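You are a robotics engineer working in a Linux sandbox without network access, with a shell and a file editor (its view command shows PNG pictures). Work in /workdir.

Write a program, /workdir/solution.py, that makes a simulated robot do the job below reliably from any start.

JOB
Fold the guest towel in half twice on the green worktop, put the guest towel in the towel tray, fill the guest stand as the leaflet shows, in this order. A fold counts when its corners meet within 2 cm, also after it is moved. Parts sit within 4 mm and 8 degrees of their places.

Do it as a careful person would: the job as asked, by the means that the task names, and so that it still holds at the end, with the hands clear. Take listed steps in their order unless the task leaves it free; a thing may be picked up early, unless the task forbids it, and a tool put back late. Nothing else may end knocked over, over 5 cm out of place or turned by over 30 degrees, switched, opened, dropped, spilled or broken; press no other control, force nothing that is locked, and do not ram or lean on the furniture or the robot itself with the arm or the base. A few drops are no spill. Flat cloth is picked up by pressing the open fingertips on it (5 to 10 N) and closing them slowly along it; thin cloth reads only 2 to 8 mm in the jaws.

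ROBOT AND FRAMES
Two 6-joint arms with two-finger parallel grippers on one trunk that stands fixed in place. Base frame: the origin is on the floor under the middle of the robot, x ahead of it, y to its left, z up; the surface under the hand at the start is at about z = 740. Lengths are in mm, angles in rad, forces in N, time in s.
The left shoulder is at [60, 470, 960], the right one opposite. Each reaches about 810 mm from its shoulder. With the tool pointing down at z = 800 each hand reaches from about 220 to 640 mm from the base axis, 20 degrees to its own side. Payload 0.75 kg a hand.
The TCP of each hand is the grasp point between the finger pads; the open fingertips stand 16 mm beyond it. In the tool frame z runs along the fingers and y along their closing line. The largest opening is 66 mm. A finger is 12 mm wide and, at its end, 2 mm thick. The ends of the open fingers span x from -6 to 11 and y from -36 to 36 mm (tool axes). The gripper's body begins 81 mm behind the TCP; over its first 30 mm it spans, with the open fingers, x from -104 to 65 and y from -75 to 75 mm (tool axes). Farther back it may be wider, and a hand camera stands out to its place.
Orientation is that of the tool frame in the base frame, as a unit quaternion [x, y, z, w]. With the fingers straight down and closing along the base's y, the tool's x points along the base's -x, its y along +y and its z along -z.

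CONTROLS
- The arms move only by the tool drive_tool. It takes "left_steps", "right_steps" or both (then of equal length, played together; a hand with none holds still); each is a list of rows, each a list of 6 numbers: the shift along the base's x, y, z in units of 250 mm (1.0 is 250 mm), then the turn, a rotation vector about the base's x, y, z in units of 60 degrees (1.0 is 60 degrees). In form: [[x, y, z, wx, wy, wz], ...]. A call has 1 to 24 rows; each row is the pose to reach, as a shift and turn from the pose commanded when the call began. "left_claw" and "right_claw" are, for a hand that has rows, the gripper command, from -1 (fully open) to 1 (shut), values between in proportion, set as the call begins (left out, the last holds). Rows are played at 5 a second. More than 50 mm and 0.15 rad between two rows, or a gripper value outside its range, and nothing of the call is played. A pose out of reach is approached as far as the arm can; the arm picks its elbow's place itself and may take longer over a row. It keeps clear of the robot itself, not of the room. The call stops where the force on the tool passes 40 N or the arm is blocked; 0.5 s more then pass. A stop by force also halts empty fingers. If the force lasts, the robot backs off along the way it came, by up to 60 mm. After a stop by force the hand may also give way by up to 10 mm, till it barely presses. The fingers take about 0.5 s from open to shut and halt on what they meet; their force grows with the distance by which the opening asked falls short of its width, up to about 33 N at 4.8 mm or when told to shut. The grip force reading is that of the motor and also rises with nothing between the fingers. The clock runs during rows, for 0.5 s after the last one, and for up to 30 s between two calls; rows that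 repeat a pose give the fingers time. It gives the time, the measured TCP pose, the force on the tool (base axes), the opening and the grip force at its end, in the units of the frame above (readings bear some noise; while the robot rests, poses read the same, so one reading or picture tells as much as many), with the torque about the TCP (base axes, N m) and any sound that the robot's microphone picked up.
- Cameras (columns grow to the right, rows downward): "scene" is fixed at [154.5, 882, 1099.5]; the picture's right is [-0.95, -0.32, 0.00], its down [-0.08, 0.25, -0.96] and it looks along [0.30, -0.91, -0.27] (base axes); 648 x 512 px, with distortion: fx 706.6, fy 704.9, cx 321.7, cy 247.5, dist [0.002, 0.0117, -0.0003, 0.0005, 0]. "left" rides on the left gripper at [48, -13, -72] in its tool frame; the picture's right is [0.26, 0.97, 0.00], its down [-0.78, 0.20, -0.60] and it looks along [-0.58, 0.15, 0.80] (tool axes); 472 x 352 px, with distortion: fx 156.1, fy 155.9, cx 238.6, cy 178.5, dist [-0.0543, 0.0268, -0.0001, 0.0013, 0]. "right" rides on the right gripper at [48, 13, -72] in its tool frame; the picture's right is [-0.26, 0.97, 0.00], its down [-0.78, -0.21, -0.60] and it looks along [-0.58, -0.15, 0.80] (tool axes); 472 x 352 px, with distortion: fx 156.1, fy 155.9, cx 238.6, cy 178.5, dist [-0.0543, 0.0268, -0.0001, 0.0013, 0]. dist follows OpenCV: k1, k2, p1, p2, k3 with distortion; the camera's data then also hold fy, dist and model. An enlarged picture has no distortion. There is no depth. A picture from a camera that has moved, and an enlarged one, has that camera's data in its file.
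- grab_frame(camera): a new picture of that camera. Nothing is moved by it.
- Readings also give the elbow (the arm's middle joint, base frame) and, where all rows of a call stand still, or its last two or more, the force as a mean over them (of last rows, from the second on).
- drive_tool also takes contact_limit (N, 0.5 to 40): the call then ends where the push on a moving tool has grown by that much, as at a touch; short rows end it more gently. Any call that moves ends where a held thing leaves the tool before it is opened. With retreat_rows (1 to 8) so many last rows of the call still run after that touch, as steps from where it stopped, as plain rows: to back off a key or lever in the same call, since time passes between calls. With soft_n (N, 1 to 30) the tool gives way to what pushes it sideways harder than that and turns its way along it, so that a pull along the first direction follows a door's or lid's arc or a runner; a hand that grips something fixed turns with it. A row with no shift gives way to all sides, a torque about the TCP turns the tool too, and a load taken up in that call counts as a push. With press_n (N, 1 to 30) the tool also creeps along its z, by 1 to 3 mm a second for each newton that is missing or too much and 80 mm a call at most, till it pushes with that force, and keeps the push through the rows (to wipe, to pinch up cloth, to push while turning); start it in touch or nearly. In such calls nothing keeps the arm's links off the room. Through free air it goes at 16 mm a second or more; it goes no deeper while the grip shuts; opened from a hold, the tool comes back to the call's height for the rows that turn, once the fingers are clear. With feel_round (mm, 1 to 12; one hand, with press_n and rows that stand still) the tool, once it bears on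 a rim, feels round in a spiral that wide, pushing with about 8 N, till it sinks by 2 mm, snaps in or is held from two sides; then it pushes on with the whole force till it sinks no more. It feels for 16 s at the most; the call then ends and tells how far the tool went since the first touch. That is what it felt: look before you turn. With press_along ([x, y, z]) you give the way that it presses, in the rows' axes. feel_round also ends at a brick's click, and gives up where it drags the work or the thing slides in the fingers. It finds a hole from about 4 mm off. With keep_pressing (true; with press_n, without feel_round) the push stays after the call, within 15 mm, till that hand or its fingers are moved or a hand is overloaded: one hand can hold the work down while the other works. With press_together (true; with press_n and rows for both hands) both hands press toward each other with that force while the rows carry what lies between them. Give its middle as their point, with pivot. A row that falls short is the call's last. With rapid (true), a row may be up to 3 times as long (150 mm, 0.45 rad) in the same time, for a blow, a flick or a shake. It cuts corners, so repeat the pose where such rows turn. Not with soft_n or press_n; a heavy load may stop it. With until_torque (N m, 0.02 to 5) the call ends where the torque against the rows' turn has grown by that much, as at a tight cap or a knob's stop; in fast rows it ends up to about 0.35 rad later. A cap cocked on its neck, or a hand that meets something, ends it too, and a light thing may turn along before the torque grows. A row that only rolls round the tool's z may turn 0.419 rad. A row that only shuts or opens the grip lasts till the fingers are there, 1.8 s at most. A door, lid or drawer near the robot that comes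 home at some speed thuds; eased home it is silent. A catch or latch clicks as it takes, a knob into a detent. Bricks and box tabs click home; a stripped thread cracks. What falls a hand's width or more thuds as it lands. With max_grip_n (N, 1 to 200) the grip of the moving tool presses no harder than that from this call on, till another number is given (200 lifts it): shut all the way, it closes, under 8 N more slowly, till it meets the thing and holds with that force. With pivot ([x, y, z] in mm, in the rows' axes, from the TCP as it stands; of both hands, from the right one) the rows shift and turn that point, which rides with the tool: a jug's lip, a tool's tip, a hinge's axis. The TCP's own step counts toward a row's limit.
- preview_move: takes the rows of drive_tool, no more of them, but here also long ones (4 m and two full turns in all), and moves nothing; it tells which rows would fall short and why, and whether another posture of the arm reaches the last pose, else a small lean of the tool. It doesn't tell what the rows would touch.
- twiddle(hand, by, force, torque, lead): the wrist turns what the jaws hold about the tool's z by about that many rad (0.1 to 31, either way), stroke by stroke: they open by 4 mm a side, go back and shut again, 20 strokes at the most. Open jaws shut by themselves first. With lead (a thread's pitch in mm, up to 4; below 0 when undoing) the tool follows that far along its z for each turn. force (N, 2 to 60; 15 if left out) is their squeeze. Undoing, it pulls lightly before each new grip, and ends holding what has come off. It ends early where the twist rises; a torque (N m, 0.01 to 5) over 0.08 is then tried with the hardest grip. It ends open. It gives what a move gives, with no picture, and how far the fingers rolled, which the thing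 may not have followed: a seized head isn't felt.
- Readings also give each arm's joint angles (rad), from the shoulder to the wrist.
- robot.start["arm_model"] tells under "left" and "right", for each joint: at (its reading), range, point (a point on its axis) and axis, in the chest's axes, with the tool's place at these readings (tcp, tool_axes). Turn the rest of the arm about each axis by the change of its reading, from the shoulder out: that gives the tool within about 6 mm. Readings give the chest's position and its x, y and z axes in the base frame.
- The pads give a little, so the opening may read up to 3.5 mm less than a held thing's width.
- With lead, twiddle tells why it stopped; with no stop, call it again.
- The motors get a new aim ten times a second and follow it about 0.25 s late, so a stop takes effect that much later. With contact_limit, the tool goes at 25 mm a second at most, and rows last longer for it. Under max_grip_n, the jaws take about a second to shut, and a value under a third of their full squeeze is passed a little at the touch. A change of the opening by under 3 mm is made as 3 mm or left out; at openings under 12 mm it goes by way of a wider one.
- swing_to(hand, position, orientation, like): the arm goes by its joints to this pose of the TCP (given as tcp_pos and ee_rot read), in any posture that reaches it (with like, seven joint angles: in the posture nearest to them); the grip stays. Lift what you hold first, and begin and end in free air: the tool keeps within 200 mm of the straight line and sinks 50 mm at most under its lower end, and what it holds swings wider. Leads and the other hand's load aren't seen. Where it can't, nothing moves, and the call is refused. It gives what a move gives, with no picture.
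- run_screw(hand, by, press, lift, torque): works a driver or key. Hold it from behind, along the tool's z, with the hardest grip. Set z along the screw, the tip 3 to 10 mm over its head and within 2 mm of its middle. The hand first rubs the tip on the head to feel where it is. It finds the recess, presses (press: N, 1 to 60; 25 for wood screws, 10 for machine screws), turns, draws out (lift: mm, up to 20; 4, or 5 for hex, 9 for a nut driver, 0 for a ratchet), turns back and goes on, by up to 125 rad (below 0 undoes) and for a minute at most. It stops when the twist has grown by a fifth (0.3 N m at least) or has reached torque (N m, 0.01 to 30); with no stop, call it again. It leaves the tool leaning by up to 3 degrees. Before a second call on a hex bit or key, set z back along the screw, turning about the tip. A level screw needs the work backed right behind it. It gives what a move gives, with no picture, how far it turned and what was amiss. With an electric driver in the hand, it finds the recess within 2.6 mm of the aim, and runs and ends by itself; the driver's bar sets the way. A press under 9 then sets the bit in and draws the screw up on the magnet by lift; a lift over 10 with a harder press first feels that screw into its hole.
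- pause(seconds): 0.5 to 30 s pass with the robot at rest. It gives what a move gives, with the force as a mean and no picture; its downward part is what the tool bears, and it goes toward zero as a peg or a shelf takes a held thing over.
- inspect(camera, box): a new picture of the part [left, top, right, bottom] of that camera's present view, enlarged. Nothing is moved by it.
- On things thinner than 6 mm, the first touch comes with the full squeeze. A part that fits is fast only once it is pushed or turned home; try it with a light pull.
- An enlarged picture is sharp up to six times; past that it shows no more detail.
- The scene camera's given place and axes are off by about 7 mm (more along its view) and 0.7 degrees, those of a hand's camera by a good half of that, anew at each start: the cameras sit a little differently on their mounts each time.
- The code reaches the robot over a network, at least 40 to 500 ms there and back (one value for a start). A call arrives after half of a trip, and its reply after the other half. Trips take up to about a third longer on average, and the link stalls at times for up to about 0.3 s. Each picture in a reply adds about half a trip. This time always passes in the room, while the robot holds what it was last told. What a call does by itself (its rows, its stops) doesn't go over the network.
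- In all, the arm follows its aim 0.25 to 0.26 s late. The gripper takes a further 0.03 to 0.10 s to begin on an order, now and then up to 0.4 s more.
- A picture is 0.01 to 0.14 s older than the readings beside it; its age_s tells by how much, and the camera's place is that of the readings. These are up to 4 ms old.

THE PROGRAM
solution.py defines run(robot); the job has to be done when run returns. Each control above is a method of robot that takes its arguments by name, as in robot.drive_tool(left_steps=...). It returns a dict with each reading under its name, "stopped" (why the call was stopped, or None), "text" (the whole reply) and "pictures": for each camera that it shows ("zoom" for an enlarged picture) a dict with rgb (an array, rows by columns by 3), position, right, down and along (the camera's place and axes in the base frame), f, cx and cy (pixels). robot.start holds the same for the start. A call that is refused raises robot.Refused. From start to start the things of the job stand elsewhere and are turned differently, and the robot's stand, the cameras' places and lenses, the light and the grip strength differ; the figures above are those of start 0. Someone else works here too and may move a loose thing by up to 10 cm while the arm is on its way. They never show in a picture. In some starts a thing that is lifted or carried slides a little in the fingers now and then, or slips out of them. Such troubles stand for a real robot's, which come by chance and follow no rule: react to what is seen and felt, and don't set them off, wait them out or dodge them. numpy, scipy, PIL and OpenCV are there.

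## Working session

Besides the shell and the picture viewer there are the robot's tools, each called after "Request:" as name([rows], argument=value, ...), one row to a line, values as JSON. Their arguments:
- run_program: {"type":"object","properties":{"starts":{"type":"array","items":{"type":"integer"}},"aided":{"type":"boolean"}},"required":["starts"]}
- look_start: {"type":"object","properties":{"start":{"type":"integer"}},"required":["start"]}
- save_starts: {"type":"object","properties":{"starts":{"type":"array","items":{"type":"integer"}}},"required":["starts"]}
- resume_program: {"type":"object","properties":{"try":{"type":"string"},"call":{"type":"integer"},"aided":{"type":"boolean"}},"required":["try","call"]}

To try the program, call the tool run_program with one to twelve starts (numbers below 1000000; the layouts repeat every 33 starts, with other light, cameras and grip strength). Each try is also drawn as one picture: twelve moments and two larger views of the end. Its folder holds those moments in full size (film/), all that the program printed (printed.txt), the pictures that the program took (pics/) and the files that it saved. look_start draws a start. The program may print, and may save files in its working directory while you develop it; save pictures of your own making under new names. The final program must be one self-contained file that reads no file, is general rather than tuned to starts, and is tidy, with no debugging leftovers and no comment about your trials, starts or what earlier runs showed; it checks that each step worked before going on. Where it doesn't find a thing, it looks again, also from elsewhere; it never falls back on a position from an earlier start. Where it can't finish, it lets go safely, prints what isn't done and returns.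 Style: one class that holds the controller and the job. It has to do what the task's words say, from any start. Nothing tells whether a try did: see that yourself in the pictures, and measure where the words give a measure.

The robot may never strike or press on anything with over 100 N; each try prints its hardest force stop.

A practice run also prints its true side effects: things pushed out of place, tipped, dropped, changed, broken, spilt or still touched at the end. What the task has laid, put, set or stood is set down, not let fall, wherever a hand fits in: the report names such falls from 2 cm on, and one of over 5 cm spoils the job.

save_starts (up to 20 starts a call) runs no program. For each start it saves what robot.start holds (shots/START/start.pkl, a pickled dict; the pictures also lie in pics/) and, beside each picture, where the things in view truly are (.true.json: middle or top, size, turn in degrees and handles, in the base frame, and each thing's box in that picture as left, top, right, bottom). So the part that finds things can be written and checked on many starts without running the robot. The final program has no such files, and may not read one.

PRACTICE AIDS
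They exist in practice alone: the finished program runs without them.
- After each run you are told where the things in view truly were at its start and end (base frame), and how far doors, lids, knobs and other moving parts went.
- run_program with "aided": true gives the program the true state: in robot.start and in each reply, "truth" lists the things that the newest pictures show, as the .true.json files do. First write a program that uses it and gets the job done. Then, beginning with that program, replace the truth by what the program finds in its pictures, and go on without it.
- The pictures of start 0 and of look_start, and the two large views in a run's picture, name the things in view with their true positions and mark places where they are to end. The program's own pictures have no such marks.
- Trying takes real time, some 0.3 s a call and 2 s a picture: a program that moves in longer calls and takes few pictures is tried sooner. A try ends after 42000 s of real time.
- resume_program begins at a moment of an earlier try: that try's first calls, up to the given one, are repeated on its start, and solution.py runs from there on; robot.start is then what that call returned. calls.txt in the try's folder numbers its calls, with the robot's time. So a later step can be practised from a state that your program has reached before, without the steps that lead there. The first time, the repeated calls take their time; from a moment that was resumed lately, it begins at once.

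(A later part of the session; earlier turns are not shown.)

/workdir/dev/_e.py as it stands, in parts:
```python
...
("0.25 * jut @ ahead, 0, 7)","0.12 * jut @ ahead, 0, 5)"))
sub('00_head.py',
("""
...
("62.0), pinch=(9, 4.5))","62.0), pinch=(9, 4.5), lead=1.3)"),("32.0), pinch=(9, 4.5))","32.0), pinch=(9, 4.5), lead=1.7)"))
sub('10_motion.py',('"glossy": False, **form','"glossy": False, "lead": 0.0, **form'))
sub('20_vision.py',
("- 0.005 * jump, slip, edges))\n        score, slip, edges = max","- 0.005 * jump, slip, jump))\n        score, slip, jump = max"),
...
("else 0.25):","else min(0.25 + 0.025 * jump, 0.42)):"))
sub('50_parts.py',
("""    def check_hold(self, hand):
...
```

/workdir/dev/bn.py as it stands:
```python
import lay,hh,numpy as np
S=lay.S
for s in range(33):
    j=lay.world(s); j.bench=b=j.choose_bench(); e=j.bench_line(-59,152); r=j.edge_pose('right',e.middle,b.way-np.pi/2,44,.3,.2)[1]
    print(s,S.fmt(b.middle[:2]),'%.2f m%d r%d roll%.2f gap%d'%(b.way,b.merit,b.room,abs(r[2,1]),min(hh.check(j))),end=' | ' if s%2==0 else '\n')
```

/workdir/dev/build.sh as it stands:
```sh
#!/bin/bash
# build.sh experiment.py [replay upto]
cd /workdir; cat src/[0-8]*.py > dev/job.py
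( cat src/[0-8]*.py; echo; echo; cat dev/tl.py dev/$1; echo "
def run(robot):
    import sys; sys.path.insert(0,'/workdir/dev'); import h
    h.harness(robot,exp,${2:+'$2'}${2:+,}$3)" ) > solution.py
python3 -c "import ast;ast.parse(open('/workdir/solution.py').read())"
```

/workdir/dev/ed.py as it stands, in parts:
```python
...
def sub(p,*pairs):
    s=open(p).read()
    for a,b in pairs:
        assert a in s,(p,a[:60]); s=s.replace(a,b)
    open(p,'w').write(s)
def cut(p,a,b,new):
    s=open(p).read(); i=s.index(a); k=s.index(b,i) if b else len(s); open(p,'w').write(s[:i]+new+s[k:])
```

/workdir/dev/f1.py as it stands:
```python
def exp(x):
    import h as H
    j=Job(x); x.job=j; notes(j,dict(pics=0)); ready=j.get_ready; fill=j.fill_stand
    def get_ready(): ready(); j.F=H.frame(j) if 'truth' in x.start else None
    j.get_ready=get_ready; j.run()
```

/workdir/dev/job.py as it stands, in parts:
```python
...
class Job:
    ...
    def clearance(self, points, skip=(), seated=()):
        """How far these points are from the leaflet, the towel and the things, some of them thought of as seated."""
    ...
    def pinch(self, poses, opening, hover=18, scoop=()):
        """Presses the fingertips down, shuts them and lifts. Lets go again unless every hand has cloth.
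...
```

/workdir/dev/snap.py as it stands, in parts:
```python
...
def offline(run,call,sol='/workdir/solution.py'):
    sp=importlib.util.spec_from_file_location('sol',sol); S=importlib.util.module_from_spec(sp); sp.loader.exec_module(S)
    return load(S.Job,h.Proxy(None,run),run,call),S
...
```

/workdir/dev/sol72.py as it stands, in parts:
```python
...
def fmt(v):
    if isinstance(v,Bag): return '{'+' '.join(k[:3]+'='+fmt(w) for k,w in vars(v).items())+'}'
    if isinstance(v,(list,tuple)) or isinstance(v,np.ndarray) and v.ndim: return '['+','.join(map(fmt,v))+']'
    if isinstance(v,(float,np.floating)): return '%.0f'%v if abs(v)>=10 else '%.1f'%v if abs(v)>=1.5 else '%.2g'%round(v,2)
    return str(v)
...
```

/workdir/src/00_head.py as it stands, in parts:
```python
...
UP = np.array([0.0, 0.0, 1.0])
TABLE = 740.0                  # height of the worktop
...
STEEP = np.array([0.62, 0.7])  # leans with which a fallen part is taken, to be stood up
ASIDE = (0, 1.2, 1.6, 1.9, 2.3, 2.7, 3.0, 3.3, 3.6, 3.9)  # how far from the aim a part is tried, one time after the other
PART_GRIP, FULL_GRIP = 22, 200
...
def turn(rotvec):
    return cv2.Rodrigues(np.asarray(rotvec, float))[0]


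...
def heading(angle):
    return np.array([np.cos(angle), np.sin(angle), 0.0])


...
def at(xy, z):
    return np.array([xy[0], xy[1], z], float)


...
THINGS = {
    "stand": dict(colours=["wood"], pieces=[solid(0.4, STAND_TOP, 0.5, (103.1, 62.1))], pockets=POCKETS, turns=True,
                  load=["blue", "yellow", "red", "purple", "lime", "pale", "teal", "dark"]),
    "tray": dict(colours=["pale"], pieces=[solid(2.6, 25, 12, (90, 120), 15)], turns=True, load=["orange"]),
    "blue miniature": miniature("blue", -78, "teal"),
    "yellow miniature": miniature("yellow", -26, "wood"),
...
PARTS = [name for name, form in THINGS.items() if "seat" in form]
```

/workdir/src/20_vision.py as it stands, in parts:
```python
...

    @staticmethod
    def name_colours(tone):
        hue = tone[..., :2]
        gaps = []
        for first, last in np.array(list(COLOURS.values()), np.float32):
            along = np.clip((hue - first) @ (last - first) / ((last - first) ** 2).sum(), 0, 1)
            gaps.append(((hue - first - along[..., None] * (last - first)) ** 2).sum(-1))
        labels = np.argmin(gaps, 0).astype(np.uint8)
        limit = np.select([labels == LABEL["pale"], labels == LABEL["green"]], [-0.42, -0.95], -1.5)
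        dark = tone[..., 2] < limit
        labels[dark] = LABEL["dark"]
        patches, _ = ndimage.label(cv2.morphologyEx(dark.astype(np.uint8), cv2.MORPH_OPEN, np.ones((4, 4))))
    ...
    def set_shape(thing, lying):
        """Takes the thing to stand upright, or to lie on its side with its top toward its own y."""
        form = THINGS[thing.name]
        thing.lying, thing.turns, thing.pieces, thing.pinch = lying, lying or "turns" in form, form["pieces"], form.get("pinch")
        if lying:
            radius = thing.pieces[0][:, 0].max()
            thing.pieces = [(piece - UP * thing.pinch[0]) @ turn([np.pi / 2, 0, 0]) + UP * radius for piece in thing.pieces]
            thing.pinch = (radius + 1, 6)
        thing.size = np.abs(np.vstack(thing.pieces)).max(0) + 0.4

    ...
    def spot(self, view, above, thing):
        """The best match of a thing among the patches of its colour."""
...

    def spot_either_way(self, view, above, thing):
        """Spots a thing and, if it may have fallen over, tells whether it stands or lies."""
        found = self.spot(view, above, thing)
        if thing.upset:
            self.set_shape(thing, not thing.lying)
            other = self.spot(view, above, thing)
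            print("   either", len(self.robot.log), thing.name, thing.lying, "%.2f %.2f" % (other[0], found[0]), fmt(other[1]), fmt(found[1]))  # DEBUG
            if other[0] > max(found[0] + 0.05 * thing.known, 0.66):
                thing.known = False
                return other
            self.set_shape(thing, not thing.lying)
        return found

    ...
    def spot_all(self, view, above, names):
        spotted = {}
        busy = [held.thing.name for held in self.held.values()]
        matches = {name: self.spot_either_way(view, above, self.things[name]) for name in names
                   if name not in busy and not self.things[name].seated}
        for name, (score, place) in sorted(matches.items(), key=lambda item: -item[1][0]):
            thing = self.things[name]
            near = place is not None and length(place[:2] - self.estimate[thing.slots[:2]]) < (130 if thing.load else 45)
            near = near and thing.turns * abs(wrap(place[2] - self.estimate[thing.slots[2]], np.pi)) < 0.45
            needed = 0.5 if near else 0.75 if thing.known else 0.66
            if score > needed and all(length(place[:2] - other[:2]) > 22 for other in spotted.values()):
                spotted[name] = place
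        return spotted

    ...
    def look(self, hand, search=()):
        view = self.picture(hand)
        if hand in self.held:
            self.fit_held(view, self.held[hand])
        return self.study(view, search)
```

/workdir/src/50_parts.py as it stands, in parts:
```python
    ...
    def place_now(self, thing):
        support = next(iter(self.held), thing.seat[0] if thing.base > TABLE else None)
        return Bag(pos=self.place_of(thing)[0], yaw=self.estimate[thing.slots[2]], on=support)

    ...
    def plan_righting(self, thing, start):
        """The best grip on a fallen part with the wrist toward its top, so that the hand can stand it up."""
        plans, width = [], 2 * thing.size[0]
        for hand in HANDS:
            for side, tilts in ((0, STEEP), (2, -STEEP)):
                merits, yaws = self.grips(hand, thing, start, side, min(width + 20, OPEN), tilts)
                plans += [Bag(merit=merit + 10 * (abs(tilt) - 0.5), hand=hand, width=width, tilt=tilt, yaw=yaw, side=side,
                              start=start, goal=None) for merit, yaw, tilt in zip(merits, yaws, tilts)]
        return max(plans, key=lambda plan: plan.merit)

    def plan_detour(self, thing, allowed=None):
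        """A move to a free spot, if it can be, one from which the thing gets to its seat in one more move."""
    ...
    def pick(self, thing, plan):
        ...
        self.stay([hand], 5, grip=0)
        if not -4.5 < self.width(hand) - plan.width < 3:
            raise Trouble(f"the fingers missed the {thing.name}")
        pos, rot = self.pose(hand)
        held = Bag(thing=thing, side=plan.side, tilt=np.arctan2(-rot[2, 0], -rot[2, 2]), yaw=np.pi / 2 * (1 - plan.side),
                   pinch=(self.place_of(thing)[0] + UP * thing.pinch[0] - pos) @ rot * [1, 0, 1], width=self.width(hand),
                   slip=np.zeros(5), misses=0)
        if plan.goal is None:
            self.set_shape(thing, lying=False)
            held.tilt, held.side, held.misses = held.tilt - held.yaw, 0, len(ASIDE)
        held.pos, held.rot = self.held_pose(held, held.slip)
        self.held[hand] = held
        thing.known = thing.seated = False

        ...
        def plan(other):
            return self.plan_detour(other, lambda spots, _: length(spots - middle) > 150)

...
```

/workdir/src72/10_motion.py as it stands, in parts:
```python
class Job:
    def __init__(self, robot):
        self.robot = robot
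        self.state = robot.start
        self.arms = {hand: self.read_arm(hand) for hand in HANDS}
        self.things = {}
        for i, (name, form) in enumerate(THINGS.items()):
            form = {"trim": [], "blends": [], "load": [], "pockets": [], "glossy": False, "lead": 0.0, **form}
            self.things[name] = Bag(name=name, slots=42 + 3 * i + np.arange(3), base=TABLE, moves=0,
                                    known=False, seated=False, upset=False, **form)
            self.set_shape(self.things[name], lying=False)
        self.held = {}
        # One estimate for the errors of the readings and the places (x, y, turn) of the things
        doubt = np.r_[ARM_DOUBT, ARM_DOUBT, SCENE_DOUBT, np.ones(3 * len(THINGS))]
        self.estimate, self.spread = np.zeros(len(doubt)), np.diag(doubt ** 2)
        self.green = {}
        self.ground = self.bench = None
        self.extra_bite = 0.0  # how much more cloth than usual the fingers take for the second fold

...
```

```bash
cd /workdir/dev; grep -n "lying" ../src/*.py | cut -c1-170; python3 - <<'E'
from ed import *
cut('20_vision.py','''    @staticmethod
    def set_shape(''','''        thing.size = np.abs(np.vstack''','''    @staticmethod
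    def set_shape(thing, fall):
        """Takes the thing to stand upright, or to have fallen by this angle toward its own y."""
        form = THINGS[thing.name]
        thing.fall, thing.lying, thing.turns = fall, fall > 0, fall > 0 or "turns" in form
        thing.pieces, thing.pinch = form["pieces"], form.get("pinch")
        if thing.lying:
            pieces = [(piece - UP * thing.pinch[0]) @ turn([fall, 0, 0]) for piece in thing.pieces]
            height = -np.vstack(pieces)[:, 2].min()
            thing.pieces, thing.pinch = [piece + UP * height for piece in pieces], (height + 1, 6)
''')
cut('20_vision.py','''    def spot_either_way(''','''    @staticmethod
    def edges(''','''    def spot_any_way(self, view, above, thing):
        """Spots a thing and, if it may have fallen over, tells whether it stands, lies or leans on the stand or tray."""
        def propped(place, fall):
            raised_end = at(place, TABLE + 8) + heading(place[2] + np.pi / 2) * (25 if fall < np.pi / 2 else -40)
            return self.clearance(raised_end, PARTS + ["towel"]) < 3

        before, found = thing.fall, {}
        for fall in (0.0, np.pi / 2, *LEANING) if thing.upset else [before]:
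            self.set_shape(thing, fall)
            score, place = self.spot(view, above, thing)
            found[fall] = (score, place) if score > 0 and (fall not in LEANING or propped(place, fall)) else (-1.0, None)
        fall = max(found, key=lambda angle: found[angle][0])
        thing.upset and print("   either", len(self.robot.log), thing.name, round(before, 2), fmt(list(found.values())))  # DEBUG
        if found[fall][0] <= max(found[before][0] + 0.05 * thing.known, 0.66):
            fall = before
        self.set_shape(thing, fall)
        thing.known = thing.known and fall == before
        return found[fall]

''')
sub('20_vision.py',("self.spot_either_way(","self.spot_any_way("))
sub('10_motion.py',("self.set_shape(self.things[name], lying=False)","self.set_shape(self.things[name], 0.0)"))
sub('00_head.py',("ASIDE = (0","LEANING = (1.12, 2.0)          # angles by which a part has fallen that leans on something with its top or foot\nASIDE = (0"))
sub('50_parts.py',('''            self.set_shape(thing, lying=False)
            held.tilt, held.side, held.misses = held.tilt - held.yaw, 0, len(ASIDE)
''','''            held.tilt, held.side, held.misses = held.tilt - thing.fall * (1 - plan.side), 0, len(ASIDE)
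            self.set_shape(thing, 0.0)
'''),
('''            for side, tilts in ((0, STEEP), (2, -STEEP)):
''','''            for side in (0, 2):
                tilts = (STEEP + thing.fall - np.pi / 2) * (1 - side)
'''),
('''                plans += [Bag(merit=merit + 10 * (abs(tilt) - 0.5), hand=hand, width=width, tilt=tilt, yaw=yaw, side=side,
                              start=start, goal=None) for merit, yaw, tilt in zip(merits, yaws, tilts)]''',
'''                plans += [Bag(merit=merit, hand=hand, width=width, tilt=tilt, yaw=yaw, side=side, start=start, goal=None)
                          for merit, yaw, tilt in zip(merits + 10 * (STEEP - 0.5), yaws, tilts)]'''))
E
./build.sh f1.py; cat > ln.py <<'E'
import snap as SN, numpy as np,time
j,S=SN.offline('72_174',609); x=j.robot; t=j.things['purple miniature']; print(t.known,t.upset,j.held)
for i in range(609,640):
    l=x.old[i]; x.log=list(x.old[:i])
    if l[0]=='grab_frame':
        t0=time.time(); v=j.look(l[1]['camera'],S.THINGS); print(i+1,l[1]['camera'],t.name in v.seen,t.known,round(t.fall,2),S.fmt(j.estimate[t.slots]),'%.1fs'%(time.time()-t0))
        if t.known and t.lying and l[1]['camera']=='left': p=j.plan_righting(t,j.place_now(t)); print('    ',S.fmt([p.merit,p.hand,p.tilt,p.yaw,p.side]),S.fmt(j.plan_detour(t).merit))
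    else: j.state=l[4]
E
python3 ln.py 2>&1 | cut -c1-170
```

```text
../src/00_head.py:17:CLOTH = TABLE + 4.0            # height of the towel lying flat
../src/10_motion.py:11:            self.set_shape(self.things[name], lying=False)
../src/20_vision.py:111:    def set_shape(thing, lying):
../src/20_vision.py:114:        thing.lying, thing.turns, thing.pieces, thing.pinch = lying, lying or "turns" in form, form["pieces"], form.get("pinch")
../src/20_vision.py:115:        if lying:
../src/20_vision.py:134:        thing.known, thing.base, thing.upset = False, TABLE, thing.lying or thing.size[2] > 60
../src/20_vision.py:195:            found = self.match(view, above, thing, guess, np.arange(-np.pi, np.pi * thing.lying, 0.2) if thing.turns else [0.0])
../src/20_vision.py:198:                yaws = np.r_[yaws, yaws + np.pi] if thing.lying else yaws
../src/20_vision.py:206:            self.set_shape(thing, not thing.lying)
../src/20_vision.py:208:            print("   either", len(self.robot.log), thing.name, thing.lying, "%.2f %.2f" % (other[0], found[0]), fmt(other[1]), fmt(found[1]))  # 
../src/20_vision.py:212:            self.set_shape(thing, not thing.lying)
../src/20_vision.py:298:                place[2] = prior[thing.slots[2]] + wrap(place[2] - prior[thing.slots[2]], np.pi * (1 + thing.lying))
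../src/50_parts.py:25:            turns = wrap(place.yaw + np.pi / 2 * (side + np.array([-1] if thing.lying else [-1, 1])) - outward)
../src/50_parts.py:45:            for side in [held.side] if held else (0, 2) if thing.lying else range(1 + thing.turns):
../src/50_parts.py:70:            if thing.lying:
../src/50_parts.py:100:            for yaw in np.arange(0, 6.2, 0.7) if thing.lying else [seat.yaw]:
../src/50_parts.py:155:            self.set_shape(thing, lying=False)
../src/50_parts.py:224:        thing.seated, thing.upset = place.on is not None, thing.lying
../src/50_parts.py:268:                if done() and not thing.lying:
../src/50_parts.py:270:            plan = self.plan_righting(thing, self.place_now(thing)) if thing.lying else choose()
../src/50_parts.py:271:            if thing.lying and (self.held or plan.merit < -5):
../src/50_parts.py:275:            print("PLAN", self.state["clock"], thing.name, plan.hand, round(plan.merit, 1), plan.tilt.round(2), plan.goal.on if plan.goal else "UP"
False True {}
   either 611 purple miniature 0.0 [[0.44,[577,265,0]],[0.63,[590,296,-0.34]],[0.65,[572,292,0.06]],[0.62,[575,279,-3.1]]]
611 left False False 0.0 [574,250,1.2] 1.4s
   either 612 purple miniature 0.0 [[-1,None],[0.36,[778,77,-1.1]],[0.32,[798,122,1.6]],[0.3,[817,122,-1.5]]]
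612 right False False 0.0 [574,250,1.2] 1.1s
   either 614 purple miniature 0.0 [[0.44,[577,270,0]],[0.63,[588,302,-0.3]],[-1,None],[-1,None]]
614 left False False 0.0 [574,250,1.2] 1.4s
   either 615 purple miniature 0.0 [[-1,None],[-1,None],[-1,None],[-1,None]]
615 right False False 0.0 [574,250,1.2] 0.4s
   either 617 purple miniature 0.0 [[0.39,[588,303,0]],[0.74,[588,297,-0.42]],[0.75,[571,297,0.06]],[-1,None]]
617 left True True 1.12 [573,297,0.08] 1.4s
     [5.5,left,0.17,-1.5,0] 5.3
   either 618 purple miniature 1.12 [[-1,None],[0.42,[599,283,2.5]],[-1,None],[-1,None]]
618 right False True 1.12 [573,297,0.08] 0.9s
   either 620 purple miniature 1.12 [[-1,None],[-1,None],[-1,None],[-1,None]]
620 left False True 1.12 [573,297,0.08] 0.4s
     [5.6,left,0.17,-1.5,0] 5.3
   either 621 purple miniature 1.12 [[-1,None],[0.38,[805,466,-0.58]],[-1,None],[-1,None]]
621 right False True 1.12 [573,297,0.08] 0.8s
   either 623 purple miniature 1.12 [[0.37,[586,321,0]],[0.74,[583,302,-0.22]],[0.8,[572,298,0.1]],[0.74,[575,284,-3.1]]]
623 left True True 1.12 [573,297,0.09] 1.3s
     [5.5,left,0.17,-1.5,0] 5.3
   either 624 purple miniature 1.12 [[-1,None],[-1,None],[-1,None],[-1,None]]
624 right False True 1.12 [573,297,0.09] 0.2s
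   either 626 purple miniature 1.12 [[-1,None],[0.52,[580,271,2.8]],[0.64,[573,300,0.1]],[0.62,[573,282,-3.1]]]
626 left True True 1.12 [573,297,0.09] 0.9s
     [5.7,left,0.17,-1.5,0] 5.5
   either 627 purple miniature 1.12 [[-1,None],[-1,None],[-1,None],[-1,None]]
627 right False True 1.12 [573,297,0.09] 0.8s
   either 630 purple miniature 1.12 [[0.5,[568,267,0]],[0.7,[576,289,-3.2]],[0.78,[572,297,0.1]],[0.73,[574,286,-3.1]]]
630 left True True 1.12 [573,297,0.09] 1.5s
     [5.7,left,0.17,-1.5,0] 5.5
   either 632 purple miniature 1.12 [[0.52,[568,265,0]],[0.81,[578,298,6.2]],[0.82,[573,297,0.06]],[-1,None]]
632 left True True 1.12 [573,297,0.09] 1.2s
     [5.8,left,0.17,-1.5,0] 5.6
   either 635 purple miniature 1.12 [[-1,None],[0.59,[589,292,-0.38]],[0.8,[573,296,0.1]],[0.78,[575,278,-3.1]]]
635 scene True True 1.12 [573,297,0.09] 1.4s
   either 636 purple miniature 1.12 [[0.35,[590,298,0]],[0.46,[623,315,-0.9]],[-1,None],[-1,None]]
636 left False True 1.12 [573,297,0.09] 0.8s
     [5.8,left,0.17,-1.5,0] 5.6
   either 637 purple miniature 1.12 [[-1,None],[-1,None],[-1,None],[-1,None]]
637 right False True 1.12 [573,297,0.09] 0.5s
   either 639 purple miniature 1.12 [[0.4,[590,302,0]],[0.74,[590,295,-0.38]],[0.76,[574,298,0.1]],[-1,None]]
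639 left False True 1.12 [573,297,0.09] 1.1s
     [5.9,left,0.17,-1.5,0] 5.6
   either 640 purple miniature 1.12 [[-1,None],[0.39,[781,73,-1.3]],[-1,None],[-1,None]]
640 right False True 1.12 [573,297,0.09] 0.8s
```

```bash
cd /workdir/dev; python3 - <<'E'
from ed import *
sub('20_vision.py',('''        def propped(place, fall):
            raised_end = at(place, TABLE + 8) + heading(place[2] + np.pi / 2) * (25 if fall < np.pi / 2 else -40)
            return self.clearance(raised_end, PARTS + ["towel"]) < 3
''','''        def possible(place, fall):
            top, foot = self.clearance(at(place, TABLE + 8) + np.outer((25, -40), heading(place[2] + np.pi / 2)), PARTS + ["towel"])
            return {0.0: True, np.pi / 2: min(top, foot) > -5, LEANING[0]: top < 3, LEANING[1]: foot < 3}[fall]
'''),("score > 0 and (fall not in LEANING or propped(place, fall))","score > 0 and (not thing.lying or possible(place, fall))"),
("{0.0: True, np.pi","{np.pi"))
E
./build.sh f1.py;  python3 ln.py 2>&1 | cut -c1-170 | grep left | head -8; python3 bn.py | cut -c1-120 | head -34
```

```text
611 left False False 0.0 [574,250,1.2] 1.1s
614 left False False 0.0 [574,250,1.2] 1.2s
617 left True True 1.12 [573,297,0.08] 1.2s
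     [5.5,left,0.17,-1.5,0] 5.3
620 left False True 1.12 [573,297,0.08] 0.4s
     [5.6,left,0.17,-1.5,0] 5.3
623 left True True 1.12 [573,297,0.09] 1.1s
     [5.5,left,0.17,-1.5,0] 5.3
0 [436,-156] 0.65 m5 r22 roll0.30 gap26 | 1 [452,-124] 0.85 m12 r18 roll0.30 gap26
2 [500,-52] 0.60 m28 r61 roll0.30 gap26 | 3 [436,-116] 0.65 m29 r46 roll0.30 gap26
4 [468,-76] 0.55 m29 r48 roll0.30 gap26 | 5 [436,-108] 0.60 m31 r48 roll0.30 gap26
6 [420,-92] 0.40 m22 r28 roll0.30 gap26 | 7 [460,-92] 0.60 m27 r38 roll0.30 gap26
8 [468,-76] 0.60 m31 r54 roll0.30 gap26 | 9 [444,-28] 0.60 m18 r24 roll0.30 gap24
10 [500,-92] 0.90 m9 r20 roll0.30 gap26 | 11 [444,-124] 0.80 m22 r34 roll0.30 gap26
12 [476,-76] 0.60 m28 r44 roll0.30 gap26 | 13 [500,-52] 0.60 m26 r50 roll0.30 gap26
14 [484,-44] 0.60 m25 r40 roll0.30 gap26 | 15 [428,-68] 0.50 m33 r62 roll0.30 gap26
16 [436,-36] 0.55 m20 r29 roll0.30 gap24 | 17 [468,-84] 0.60 m27 r38 roll0.30 gap26
18 [436,-180] 0.65 m-55 r-4 roll0.30 gap26 | 19 [436,-132] 0.65 m9 r16 roll0.30 gap26
20 [460,-84] 0.55 m24 r30 roll0.30 gap26 | 21 [484,-100] 0.85 m16 r28 roll0.30 gap26
22 [484,-20] 0.85 m15 r29 roll0.30 gap26 | 23 [468,-84] 0.60 m33 r68 roll0.30 gap26
24 [476,-76] 0.65 m27 r44 roll0.30 gap26 | 25 [468,-76] 0.60 m33 r70 roll0.30 gap26
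26 [500,-52] 0.60 m29 r64 roll0.30 gap26 | 27 [444,-76] 0.55 m31 r46 roll0.30 gap26
28 [460,-116] 0.85 m17 r26 roll0.30 gap26 | 29 [452,-92] 0.60 m26 r32 roll0.30 gap26
30 [428,-76] 0.40 m25 r32 roll0.30 gap26 | 31 [468,-44] 0.60 m31 r64 roll0.30 gap26
32 [484,-84] 0.75 m19 r28 roll0.30 gap26 | 
```

```bash
cd /workdir/dev; ./build.sh f1.py; cp ../solution.py sol75.py; rm -rf ../src75; cp -r ../src ../src75; python3 -m pyflakes job.py 2>/dev/null | head
```

```text
(no output)
```

Request:
run_program(starts=[198,199,200,207,208,209,216,217,219,220,226,230], aided=true)

```text
start 198: the program ran to its end; ended at 736 s after 495 calls; force stops 0; side effects: none; picture: runs/075_start198/film.png
truly, at the start (base frame, mm): guest towel middle [406.0, -287.0, 763.0], its own corners [[317.0, -277.0, 743.0], [398.0, -348.0, 743.0], [534.0, -352.0, 743.0], [334.0, -262.0, 794.0]], 23% lying open; green worktop top [523.0, -185.0, 740.0], turned -95.0 degrees; towel tray top [449.0, -515.0, 744.0], turned -78.0 degrees; cotton pot middle [439.0, 362.0, 761.0], turned 60.0 degrees; guest tumbler middle [310.0, 209.0, 776.0], turned -147.0 degrees; wrapped guest soap middle [461.0, 6.0, 754.0], turned -21.0 degrees; blue miniature middle [390.0, 217.0, 777.0], turned 98.0 degrees; yellow miniature middle [547.0, 297.0, 777.0], turned 77.0 degrees; red miniature middle [405.0, -116.0, 777.0], turned 121.0 degrees; purple miniature middle [345.0, -40.0, 777.0], turned -80.0 degrees; pot lid middle [336.0, 31.0, 747.0], turned -104.0 degrees; tumbler cover middle [291.0, -111.0, 747.0], turned -107.0 degrees; guest stand middle [492.0, 164.0, 751.0], turned -95.0 degrees; leaflet middle [707.0, 96.0, 873.0], turned -103.0 degrees
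truly, at the end (base frame, mm): guest towel middle [452.0, -515.0, 756.0], its own corners [[370.0, -594.0, 766.0], [369.0, -582.0, 747.0], [369.0, -592.0, 751.0], [365.0, -600.0, 755.0]], 27% lying open; green worktop top [523.0, -185.0, 740.0], turned -95.0 degrees; towel tray top [449.0, -515.0, 744.0], turned -78.0 degrees; cotton pot middle [462.0, 92.0, 769.0], turned 23.0 degrees; guest tumbler middle [473.0, 231.0, 784.0], turned -131.0 degrees; wrapped guest soap middle [467.0, 160.0, 762.0], turned 86.0 degrees; blue miniature middle [539.0, 236.0, 785.0], turned 110.0 degrees; yellow miniature middle [535.0, 184.0, 785.0], turned -179.0 degrees; red miniature middle [531.0, 133.0, 785.0], turned 168.0 degrees; purple miniature middle [527.0, 80.0, 785.0], turned -69.0 degrees; pot lid middle [462.0, 92.0, 787.0], turned -33.0 degrees; tumbler cover middle [473.0, 230.0, 817.0], turned -115.0 degrees; towel tray middle [449.0, -515.0, 752.0], turned -78.0 degrees; guest stand middle [494.0, 162.0, 751.0], turned -94.0 degrees

start 199: the program ran to its end; ended at 791 s after 564 calls; force stops 0; side effects: none; picture: runs/075_start199/film.png
truly, at the start (base frame, mm): guest towel middle [458.0, -266.0, 763.0], its own corners [[376.0, -271.0, 743.0], [463.0, -329.0, 743.0], [599.0, -313.0, 743.0], [380.0, -273.0, 797.0]], 24% lying open; green worktop top [602.0, -197.0, 740.0], turned -90.0 degrees; towel tray top [534.0, -540.0, 744.0], turned -91.0 degrees; cotton pot middle [291.0, 298.0, 761.0], turned -70.0 degrees; guest tumbler middle [308.0, -33.0, 776.0], turned -122.0 degrees; wrapped guest soap middle [560.0, -25.0, 754.0], turned -31.0 degrees; blue miniature middle [360.0, 141.0, 777.0], turned -57.0 degrees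; yellow miniature middle [426.0, 76.0, 777.0], turned -1.0 degrees; red miniature middle [284.0, 108.0, 777.0], turned 172.0 degrees; purple miniature middle [480.0, 13.0, 777.0], turned 89.0 degrees; pot lid middle [418.0, 236.0, 747.0], turned -158.0 degrees; tumbler cover middle [405.0, -82.0, 747.0], turned -1.0 degrees; guest stand middle [541.0, 148.0, 751.0], turned -90.0 degrees; towel tray middle [534.0, -540.0, 752.0], turned -91.0 degrees
truly, at the end (base frame, mm): guest towel middle [542.0, -542.0, 756.0], its own corners [[447.0, -609.0, 766.0], [443.0, -592.0, 747.0], [448.0, -606.0, 749.0], [443.0, -607.0, 756.0]], 26% lying open; green worktop top [602.0, -197.0, 740.0], turned -90.0 degrees; towel tray top [534.0, -540.0, 744.0], turned -91.0 degrees; cotton pot middle [514.0, 75.0, 769.0], turned -120.0 degrees; guest tumbler middle [513.0, 216.0, 784.0], turned -85.0 degrees; wrapped guest soap middle [514.0, 143.0, 762.0], turned -90.0 degrees; blue miniature middle [579.0, 226.0, 785.0], turned -23.0 degrees; yellow miniature middle [580.0, 174.0, 785.0], turned 15.0 degrees; red miniature middle [581.0, 122.0, 785.0], turned -74.0 degrees; purple miniature middle [581.0, 71.0, 785.0], turned 166.0 degrees; pot lid middle [514.0, 75.0, 787.0], turned -165.0 degrees; tumbler cover middle [513.0, 216.0, 817.0], turned -46.0 degrees; towel tray middle [534.0, -540.0, 752.0], turned -91.0 degrees

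start 200: the program ran to its end; ended at 678 s after 464 calls; force stops 0; side effects: none; picture: runs/075_start200/film.png
truly, at the start (base frame, mm): guest towel middle [461.0, -57.0, 763.0], its own corners [[373.0, -38.0, 743.0], [450.0, -124.0, 743.0], [573.0, -151.0, 743.0], [384.0, -25.0, 770.0]], 24% lying open; green worktop top [620.0, -25.0, 740.0], turned -95.0 degrees; cotton pot middle [507.0, 516.0, 761.0], turned -97.0 degrees; guest tumbler middle [439.0, 387.0, 776.0], turned 172.0 degrees; wrapped guest soap middle [489.0, 176.0, 754.0], turned -27.0 degrees; blue miniature middle [361.0, 386.0, 777.0], turned -118.0 degrees; yellow miniature middle [453.0, 458.0, 777.0], turned 13.0 degrees; red miniature middle [432.0, 164.0, 777.0], turned 4.0 degrees; purple miniature middle [371.0, 38.0, 777.0], turned -26.0 degrees; pot lid middle [351.0, 284.0, 747.0], turned 122.0 degrees; tumbler cover middle [325.0, 139.0, 747.0], turned -111.0 degrees; guest stand middle [586.0, 324.0, 751.0], turned -95.0 degrees
truly, at the end (base frame, mm): guest towel middle [542.0, -433.0, 756.0], its own corners [[480.0, -524.0, 765.0], [477.0, -529.0, 747.0], [487.0, -540.0, 753.0], [480.0, -531.0, 758.0]], 27% lying open; green worktop top [620.0, -25.0, 740.0], turned -95.0 degrees; towel tray top [550.0, -430.0, 744.0], turned -68.0 degrees; cotton pot middle [561.0, 252.0, 769.0], turned -105.0 degrees; guest tumbler middle [572.0, 392.0, 784.0], turned 177.0 degrees; wrapped guest soap middle [567.0, 319.0, 762.0], turned 86.0 degrees; blue miniature middle [638.0, 398.0, 785.0], turned -132.0 degrees; yellow miniature middle [635.0, 345.0, 785.0], turned 130.0 degrees; red miniature middle [631.0, 293.0, 785.0], turned 40.0 degrees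; purple miniature middle [627.0, 241.0, 785.0], turned 17.0 degrees; pot lid middle [561.0, 252.0, 787.0], turned 96.0 degrees; tumbler cover middle [571.0, 392.0, 817.0], turned -160.0 degrees; towel tray middle [550.0, -430.0, 752.0], turned -68.0 degrees; guest stand middle [593.0, 322.0, 751.0], turned -94.0 degrees

start 207: the program ran to its end; ended at 712 s after 449 calls; force stops 0; side effects: none; picture: runs/075_start207/film.png
truly, at the start (base frame, mm): guest towel middle [425.0, -11.0, 763.0], its own corners [[348.0, -53.0, 743.0], [455.0, -65.0, 743.0], [570.0, 9.0, 743.0], [355.0, -37.0, 795.0]], 23% lying open; green worktop top [599.0, 62.0, 740.0], turned -85.0 degrees; cotton pot middle [483.0, 235.0, 761.0], turned -11.0 degrees; guest tumbler middle [287.0, 378.0, 776.0], turned 170.0 degrees; wrapped guest soap middle [588.0, 115.0, 754.0], turned -43.0 degrees; blue miniature middle [361.0, 644.0, 777.0], turned -116.0 degrees; yellow miniature middle [417.0, 362.0, 777.0], turned 41.0 degrees; red miniature middle [298.0, 447.0, 777.0], turned -108.0 degrees; purple miniature middle [384.0, 115.0, 777.0], turned 126.0 degrees; pot lid middle [387.0, 234.0, 747.0], turned 164.0 degrees; tumbler cover middle [290.0, 261.0, 747.0], turned -11.0 degrees; guest stand middle [510.0, 401.0, 751.0], turned -85.0 degrees; leaflet middle [727.0, 257.0, 873.0], turned -84.0 degrees; towel tray middle [599.0, -330.0, 752.0], turned -94.0 degrees
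truly, at the end (base frame, mm): guest towel middle [597.0, -339.0, 756.0], its own corners [[492.0, -380.0, 765.0], [497.0, -379.0, 747.0], [492.0, -389.0, 751.0], [488.0, -390.0, 757.0]], 27% lying open; green worktop top [599.0, 62.0, 740.0], turned -85.0 degrees; towel tray top [599.0, -330.0, 744.0], turned -94.0 degrees; cotton pot middle [491.0, 327.0, 769.0], turned -94.0 degrees; guest tumbler middle [479.0, 467.0, 784.0], turned -133.0 degrees; wrapped guest soap middle [485.0, 395.0, 762.0], turned 95.0 degrees; blue miniature middle [543.0, 483.0, 785.0], turned -144.0 degrees; yellow miniature middle [548.0, 431.0, 785.0], turned 110.0 degrees; red miniature middle [552.0, 379.0, 785.0], turned 36.0 degrees; purple miniature middle [557.0, 328.0, 785.0], turned -123.0 degrees; pot lid middle [491.0, 327.0, 787.0], turned -180.0 degrees; tumbler cover middle [479.0, 466.0, 817.0], turned 31.0 degrees; guest stand middle [510.0, 402.0, 751.0], turned -85.0 degrees; towel tray middle [599.0, -330.0, 752.0], turned -94.0 degrees

start 208: the program ran to its end; ended at 904 s after 593 calls; force stops 0; side effects: none; picture: runs/075_start208/film.png
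truly, at the start (base frame, mm): guest towel middle [476.0, -231.0, 763.0], its own corners [[387.0, -217.0, 743.0], [466.0, -293.0, 743.0], [593.0, -313.0, 743.0], [403.0, -239.0, 799.0]], 23% lying open; green worktop top [648.0, -191.0, 740.0], turned -94.0 degrees; towel tray top [558.0, -526.0, 744.0], turned -120.0 degrees; cotton pot middle [376.0, 237.0, 761.0], turned 20.0 degrees; guest tumbler middle [479.0, 166.0, 776.0], turned -140.0 degrees; wrapped guest soap middle [558.0, -122.0, 754.0], turned 82.0 degrees; blue miniature middle [358.0, 120.0, 777.0], turned -158.0 degrees; yellow miniature middle [570.0, -19.0, 777.0], turned 8.0 degrees; red miniature middle [411.0, 66.0, 777.0], turned 4.0 degrees; purple miniature middle [358.0, 66.0, 777.0], turned 132.0 degrees; pot lid middle [624.0, 338.0, 747.0], turned 63.0 degrees; tumbler cover middle [450.0, -88.0, 747.0], turned -161.0 degrees; guest stand middle [613.0, 158.0, 751.0], turned -94.0 degrees; towel tray middle [558.0, -526.0, 752.0], turned -120.0 degrees
truly, at the end (base frame, mm): guest towel middle [560.0, -535.0, 757.0], its own corners [[444.0, -534.0, 763.0], [453.0, -526.0, 747.0], [448.0, -537.0, 751.0], [436.0, -527.0, 755.0]], 27% lying open; green worktop top [648.0, -191.0, 740.0], turned -94.0 degrees; towel tray top [558.0, -526.0, 744.0], turned -120.0 degrees; cotton pot middle [581.0, 88.0, 769.0], turned 29.0 degrees; guest tumbler middle [592.0, 226.0, 784.0], turned -129.0 degrees; wrapped guest soap middle [587.0, 154.0, 762.0], turned 85.0 degrees; blue miniature middle [659.0, 230.0, 785.0], turned -96.0 degrees; yellow miniature middle [655.0, 180.0, 785.0], turned -122.0 degrees; red miniature middle [650.0, 128.0, 785.0], turned 78.0 degrees; purple miniature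 middle [646.0, 75.0, 785.0], turned -176.0 degrees; pot lid middle [581.0, 88.0, 787.0], turned 41.0 degrees; tumbler cover middle [592.0, 225.0, 817.0], turned 173.0 degrees; towel tray middle [558.0, -526.0, 752.0], turned -120.0 degrees

start 209: the program ran to its end; ended at 693 s after 439 calls; force stops 0; side effects: none; picture: runs/075_start209/film.png
truly, at the start (base frame, mm): guest towel middle [455.0, -232.0, 763.0], its own corners [[379.0, -270.0, 743.0], [483.0, -289.0, 743.0], [603.0, -215.0, 743.0], [380.0, -254.0, 790.0]], 23% lying open; green worktop top [581.0, -127.0, 740.0], turned -86.0 degrees; towel tray top [491.0, -546.0, 744.0], turned -70.0 degrees; cotton pot middle [451.0, 58.0, 761.0], turned -103.0 degrees; guest tumbler middle [285.0, 246.0, 776.0], turned -112.0 degrees; wrapped guest soap middle [535.0, -4.0, 754.0], turned -176.0 degrees; blue miniature middle [374.0, 165.0, 777.0], turned 96.0 degrees; yellow miniature middle [301.0, 129.0, 777.0], turned 121.0 degrees; red miniature middle [329.0, 373.0, 777.0], turned 120.0 degrees; purple miniature middle [585.0, 258.0, 777.0], turned -4.0 degrees; pot lid middle [312.0, -13.0, 747.0], turned 48.0 degrees; tumbler cover middle [436.0, -48.0, 747.0], turned -152.0 degrees; guest stand middle [496.0, 212.0, 751.0], turned -86.0 degrees
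truly, at the end (base frame, mm): guest towel middle [487.0, -545.0, 756.0], its own corners [[426.0, -635.0, 767.0], [430.0, -641.0, 747.0], [430.0, -643.0, 753.0], [431.0, -651.0, 759.0]], 26% lying open; green worktop top [581.0, -127.0, 740.0], turned -86.0 degrees; towel tray top [491.0, -546.0, 744.0], turned -70.0 degrees; cotton pot middle [517.0, 381.0, 761.0], turned -90.0 degrees; guest tumbler middle [285.0, 246.0, 776.0], turned -112.0 degrees; wrapped guest soap middle [632.0, 157.0, 754.0], turned -86.0 degrees; blue miniature middle [533.0, 290.0, 785.0], turned 132.0 degrees; yellow miniature middle [536.0, 238.0, 785.0], turned -141.0 degrees; red miniature middle [540.0, 187.0, 785.0], turned -125.0 degrees; purple miniature middle [544.0, 134.0, 785.0], turned -85.0 degrees; pot lid middle [296.0, 161.0, 747.0], turned 57.0 degrees; tumbler cover middle [617.0, 348.0, 747.0], turned -111.0 degrees; towel tray middle [491.0, -546.0, 752.0], turned -70.0 degrees; guest stand middle [499.0, 210.0, 751.0], turned -86.0 degrees

start 216: the program ran to its end; ended at 1247 s after 749 calls; force stops 0; side effects: none; picture: runs/075_start216/film.png
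truly, at the start (base frame, mm): guest towel middle [505.0, -383.0, 763.0], its own corners [[414.0, -363.0, 743.0], [517.0, -442.0, 762.0], [642.0, -469.0, 756.0], [414.0, -387.0, 763.0]], 25% lying open; green worktop top [597.0, -287.0, 740.0], turned -91.0 degrees; towel tray top [435.0, -548.0, 744.0], turned -91.0 degrees; cotton pot middle [407.0, -106.0, 761.0], turned -113.0 degrees; guest tumbler middle [384.0, 33.0, 776.0], turned -74.0 degrees; wrapped guest soap middle [584.0, -112.0, 754.0], turned 93.0 degrees; blue miniature middle [523.0, 246.0, 777.0], turned 123.0 degrees; yellow miniature middle [285.0, 278.0, 777.0], turned -123.0 degrees; red miniature middle [332.0, -107.0, 777.0], turned -37.0 degrees; purple miniature middle [395.0, -38.0, 777.0], turned 57.0 degrees; pot lid middle [592.0, -274.0, 747.0], turned 130.0 degrees; tumbler cover middle [329.0, -253.0, 747.0], turned -75.0 degrees; guest stand middle [540.0, 59.0, 751.0], turned -91.0 degrees; towel tray middle [435.0, -548.0, 752.0], turned -91.0 degrees
truly, at the end (base frame, mm): guest towel middle [430.0, -550.0, 756.0], its own corners [[335.0, -602.0, 766.0], [329.0, -609.0, 747.0], [331.0, -617.0, 752.0], [335.0, -619.0, 759.0]], 27% lying open; green worktop top [597.0, -287.0, 740.0], turned -91.0 degrees; towel tray top [435.0, -548.0, 744.0], turned -91.0 degrees; cotton pot middle [515.0, -12.0, 769.0], turned -22.0 degrees; guest tumbler middle [515.0, 125.0, 784.0], turned -101.0 degrees; wrapped guest soap middle [516.0, 55.0, 762.0], turned -89.0 degrees; blue miniature middle [582.0, 137.0, 785.0], turned 127.0 degrees; yellow miniature middle [582.0, 86.0, 785.0], turned -28.0 degrees; red miniature middle [582.0, 33.0, 785.0], turned 74.0 degrees; purple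 miniature middle [581.0, -18.0, 785.0], turned 43.0 degrees; pot lid middle [515.0, -12.0, 787.0], turned 165.0 degrees; tumbler cover middle [515.0, 125.0, 817.0], turned 19.0 degrees; towel tray middle [435.0, -548.0, 752.0], turned -91.0 degrees

start 217: the program ran to its end; ended at 1269 s after 764 calls; force stops 0; side effects: none; picture: runs/075_start217/film.png
truly, at the start (base frame, mm): guest towel middle [454.0, -265.0, 764.0], its own corners [[374.0, -274.0, 743.0], [462.0, -324.0, 743.0], [597.0, -309.0, 743.0], [380.0, -255.0, 794.0]], 22% lying open; green worktop top [582.0, -181.0, 740.0], turned -91.0 degrees; towel tray top [430.0, -609.0, 744.0], turned -65.0 degrees; cotton pot middle [328.0, 240.0, 761.0], turned -129.0 degrees; guest tumbler middle [281.0, -13.0, 776.0], turned 155.0 degrees; wrapped guest soap middle [405.0, -41.0, 754.0], turned -149.0 degrees; blue miniature middle [545.0, 343.0, 777.0], turned -140.0 degrees; yellow miniature middle [432.0, 352.0, 777.0], turned 82.0 degrees; red miniature middle [466.0, 29.0, 777.0], turned -9.0 degrees; purple miniature middle [400.0, 225.0, 777.0], turned -31.0 degrees; pot lid middle [363.0, 147.0, 747.0], turned 172.0 degrees; tumbler cover middle [509.0, -51.0, 747.0], turned -125.0 degrees; guest stand middle [527.0, 165.0, 751.0], turned -91.0 degrees; leaflet middle [724.0, 5.0, 873.0], turned -85.0 degrees
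truly, at the end (base frame, mm): guest towel middle [434.0, -170.0, 745.0], its own corners [[538.0, -252.0, 749.0], [392.0, -23.0, 748.0], [210.0, -171.0, 743.0], [379.0, -386.0, 745.0]], 78% lying open; green worktop top [582.0, -181.0, 740.0], turned -91.0 degrees; towel tray top [430.0, -609.0, 744.0], turned -65.0 degrees; cotton pot middle [328.0, 240.0, 761.0], turned -129.0 degrees; guest tumbler middle [337.0, 327.0, 776.0], turned -177.0 degrees; wrapped guest soap middle [629.0, 359.0, 754.0], turned -91.0 degrees; blue miniature middle [545.0, 343.0, 777.0], turned -140.0 degrees; yellow miniature middle [432.0, 352.0, 777.0], turned 82.0 degrees; red miniature middle [499.0, 392.0, 777.0], turned 6.0 degrees; purple miniature middle [400.0, 225.0, 777.0], turned -31.0 degrees; pot lid middle [402.0, 423.0, 747.0], turned 109.0 degrees; tumbler cover middle [305.0, 156.0, 747.0], turned -134.0 degrees; towel tray middle [430.0, -609.0, 752.0], turned -65.0 degrees; guest stand middle [527.0, 165.0, 751.0], turned -91.0 degrees

start 219: the program ran to its end; ended at 1003 s after 559 calls; force stops 0; side effects: none; picture: runs/075_start219/film.png
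truly, at the start (base frame, mm): guest towel middle [515.0, -156.0, 763.0], its own corners [[428.0, -161.0, 743.0], [521.0, -216.0, 743.0], [655.0, -197.0, 743.0], [439.0, -146.0, 794.0]], 23% lying open; towel tray top [535.0, -450.0, 744.0], turned -95.0 degrees; cotton pot middle [395.0, 297.0, 761.0], turned 123.0 degrees; guest tumbler middle [475.0, 426.0, 776.0], turned -58.0 degrees; wrapped guest soap middle [372.0, -82.0, 754.0], turned 73.0 degrees; blue miniature middle [517.0, 60.0, 777.0], turned -42.0 degrees; yellow miniature middle [262.0, 292.0, 777.0], turned 66.0 degrees; red miniature middle [457.0, 32.0, 777.0], turned 169.0 degrees; purple miniature middle [333.0, 371.0, 777.0], turned -130.0 degrees; pot lid middle [348.0, 124.0, 747.0], turned -101.0 degrees; tumbler cover middle [334.0, 5.0, 747.0], turned -52.0 degrees; guest stand middle [539.0, 215.0, 751.0], turned -84.0 degrees; towel tray middle [535.0, -450.0, 752.0], turned -95.0 degrees
truly, at the end (base frame, mm): guest towel middle [534.0, -444.0, 756.0], its own corners [[432.0, -496.0, 766.0], [433.0, -491.0, 747.0], [434.0, -503.0, 752.0], [429.0, -504.0, 758.0]], 27% lying open; green worktop top [636.0, -122.0, 740.0], turned -84.0 degrees; towel tray top [535.0, -450.0, 744.0], turned -95.0 degrees; cotton pot middle [520.0, 140.0, 769.0], turned 103.0 degrees; guest tumbler middle [506.0, 279.0, 784.0], turned -76.0 degrees; wrapped guest soap middle [513.0, 209.0, 762.0], turned -84.0 degrees; blue miniature middle [570.0, 297.0, 785.0], turned -12.0 degrees; yellow miniature middle [575.0, 245.0, 785.0], turned -152.0 degrees; red miniature middle [581.0, 194.0, 785.0], turned 138.0 degrees; purple miniature middle [587.0, 141.0, 785.0], turned -145.0 degrees; pot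 lid middle [521.0, 140.0, 787.0], turned -174.0 degrees; tumbler cover middle [506.0, 279.0, 817.0], turned -72.0 degrees; towel tray middle [535.0, -450.0, 752.0], turned -95.0 degrees; guest stand middle [539.0, 215.0, 751.0], turned -84.0 degrees

start 220: the program ran to its end; ended at 705 s after 460 calls; force stops 0; side effects: none; picture: runs/075_start220/film.png
truly, at the start (base frame, mm): guest towel middle [554.0, -132.0, 763.0], its own corners [[465.0, -115.0, 743.0], [542.0, -193.0, 743.0], [678.0, -213.0, 743.0], [486.0, -97.0, 793.0]], 23% lying open; green worktop top [624.0, -76.0, 740.0], turned -92.0 degrees; towel tray top [551.0, -359.0, 744.0], turned -106.0 degrees; cotton pot middle [370.0, 375.0, 761.0], turned -173.0 degrees; guest tumbler middle [583.0, 463.0, 776.0], turned -114.0 degrees; wrapped guest soap middle [379.0, -13.0, 754.0], turned 127.0 degrees; yellow miniature middle [436.0, 280.0, 777.0], turned -137.0 degrees; red miniature middle [442.0, 355.0, 777.0], turned 14.0 degrees; purple miniature middle [303.0, 103.0, 777.0], turned 53.0 degrees; pot lid middle [411.0, 156.0, 747.0], turned 170.0 degrees; tumbler cover middle [312.0, 211.0, 747.0], turned -9.0 degrees; guest stand middle [574.0, 271.0, 751.0], turned -92.0 degrees; towel tray middle [551.0, -359.0, 752.0], turned -106.0 degrees; leaflet middle [752.0, 91.0, 873.0], turned -92.0 degrees
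truly, at the end (base frame, mm): guest towel middle [547.0, -358.0, 755.0], its own corners [[445.0, -382.0, 766.0], [436.0, -396.0, 747.0], [434.0, -397.0, 753.0], [437.0, -399.0, 759.0]], 27% lying open; green worktop top [624.0, -76.0, 740.0], turned -92.0 degrees; towel tray top [551.0, -359.0, 744.0], turned -106.0 degrees; cotton pot middle [550.0, 200.0, 769.0], turned 141.0 degrees; guest tumbler middle [553.0, 340.0, 784.0], turned -126.0 degrees; wrapped guest soap middle [551.0, 268.0, 762.0], turned 89.0 degrees; blue miniature middle [619.0, 349.0, 785.0], turned 79.0 degrees; yellow miniature middle [617.0, 298.0, 785.0], turned -82.0 degrees; red miniature middle [617.0, 245.0, 785.0], turned 44.0 degrees; purple miniature middle [615.0, 193.0, 785.0], turned -158.0 degrees; pot lid middle [550.0, 201.0, 787.0], turned 127.0 degrees; tumbler cover middle [554.0, 341.0, 817.0], turned -12.0 degrees; towel tray middle [551.0, -359.0, 752.0], turned -106.0 degrees; guest stand middle [577.0, 272.0, 751.0], turned -91.0 degrees

start 226: the program ran to its end; ended at 806 s after 521 calls; force stops 0; side effects: none; picture: runs/075_start226/film.png
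truly, at the start (base frame, mm): guest towel middle [523.0, -252.0, 763.0], its own corners [[432.0, -242.0, 743.0], [515.0, -315.0, 743.0], [650.0, -328.0, 743.0], [445.0, -224.0, 787.0]], 24% lying open; green worktop top [609.0, -174.0, 740.0], turned -90.0 degrees; towel tray top [509.0, -555.0, 744.0], turned -84.0 degrees; cotton pot middle [447.0, -22.0, 761.0], turned -8.0 degrees; guest tumbler middle [433.0, 287.0, 776.0], turned -66.0 degrees; wrapped guest soap middle [582.0, -99.0, 754.0], turned -91.0 degrees; blue miniature middle [345.0, 412.0, 777.0], turned -166.0 degrees; yellow miniature middle [404.0, 207.0, 777.0], turned -82.0 degrees; red miniature middle [334.0, 133.0, 777.0], turned -118.0 degrees; purple miniature middle [300.0, 301.0, 777.0], turned 30.0 degrees; pot lid middle [443.0, 87.0, 747.0], turned -102.0 degrees; tumbler cover middle [344.0, -130.0, 747.0], turned -125.0 degrees; guest stand middle [550.0, 171.0, 751.0], turned -90.0 degrees; towel tray middle [509.0, -555.0, 752.0], turned -84.0 degrees
truly, at the end (base frame, mm): guest towel middle [504.0, -558.0, 756.0], its own corners [[417.0, -627.0, 764.0], [417.0, -629.0, 747.0], [418.0, -639.0, 751.0], [416.0, -639.0, 757.0]], 27% lying open; green worktop top [609.0, -174.0, 740.0], turned -90.0 degrees; towel tray top [509.0, -555.0, 744.0], turned -84.0 degrees; cotton pot middle [525.0, 98.0, 769.0], turned 43.0 degrees; guest tumbler middle [525.0, 238.0, 784.0], turned -68.0 degrees; wrapped guest soap middle [525.0, 166.0, 762.0], turned -90.0 degrees; blue miniature middle [591.0, 248.0, 785.0], turned -142.0 degrees; yellow miniature middle [590.0, 196.0, 785.0], turned -25.0 degrees; red miniature middle [590.0, 145.0, 785.0], turned 39.0 degrees; purple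 miniature middle [591.0, 92.0, 785.0], turned 133.0 degrees; pot lid middle [526.0, 97.0, 787.0], turned 106.0 degrees; tumbler cover middle [525.0, 238.0, 817.0], turned -109.0 degrees; towel tray middle [509.0, -555.0, 752.0], turned -84.0 degrees

start 230: the program ran to its end; ended at 885 s after 544 calls; force stops 0; side effects: none; picture: runs/075_start230/film.png
truly, at the start (base frame, mm): guest towel middle [529.0, -160.0, 764.0], its own corners [[440.0, -163.0, 743.0], [534.0, -222.0, 743.0], [674.0, -202.0, 743.0], [451.0, -142.0, 794.0]], 23% lying open; green worktop top [634.0, -107.0, 740.0], turned -89.0 degrees; cotton pot middle [374.0, 179.0, 761.0], turned 121.0 degrees; guest tumbler middle [450.0, -9.0, 776.0], turned 143.0 degrees; wrapped guest soap middle [546.0, 30.0, 754.0], turned -15.0 degrees; blue miniature middle [572.0, -35.0, 777.0], turned -107.0 degrees; yellow miniature middle [454.0, 87.0, 777.0], turned 80.0 degrees; red miniature middle [458.0, 253.0, 777.0], turned -4.0 degrees; purple miniature middle [307.0, 343.0, 777.0], turned -116.0 degrees; pot lid middle [348.0, -124.0, 747.0], turned -163.0 degrees; tumbler cover middle [350.0, 16.0, 747.0], turned -103.0 degrees; guest stand middle [567.0, 237.0, 751.0], turned -89.0 degrees
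truly, at the end (base frame, mm): guest towel middle [499.0, -438.0, 756.0], its own corners [[447.0, -534.0, 766.0], [447.0, -542.0, 747.0], [449.0, -545.0, 753.0], [453.0, -546.0, 758.0]], 27% lying open; green worktop top [634.0, -107.0, 740.0], turned -89.0 degrees; towel tray top [502.0, -429.0, 744.0], turned -60.0 degrees; cotton pot middle [541.0, 165.0, 769.0], turned 65.0 degrees; guest tumbler middle [539.0, 305.0, 784.0], turned 171.0 degrees; wrapped guest soap middle [540.0, 235.0, 762.0], turned -89.0 degrees; blue miniature middle [605.0, 317.0, 785.0], turned -124.0 degrees; yellow miniature middle [606.0, 265.0, 785.0], turned 173.0 degrees; red miniature middle [607.0, 213.0, 785.0], turned 147.0 degrees; purple miniature middle [606.0, 161.0, 785.0], turned -117.0 degrees; pot lid middle [541.0, 165.0, 787.0], turned -136.0 degrees; tumbler cover middle [539.0, 305.0, 817.0], turned -53.0 degrees; towel tray middle [502.0, -429.0, 752.0], turned -60.0 degrees; guest stand middle [566.0, 238.0, 751.0], turned -89.0 degrees
```

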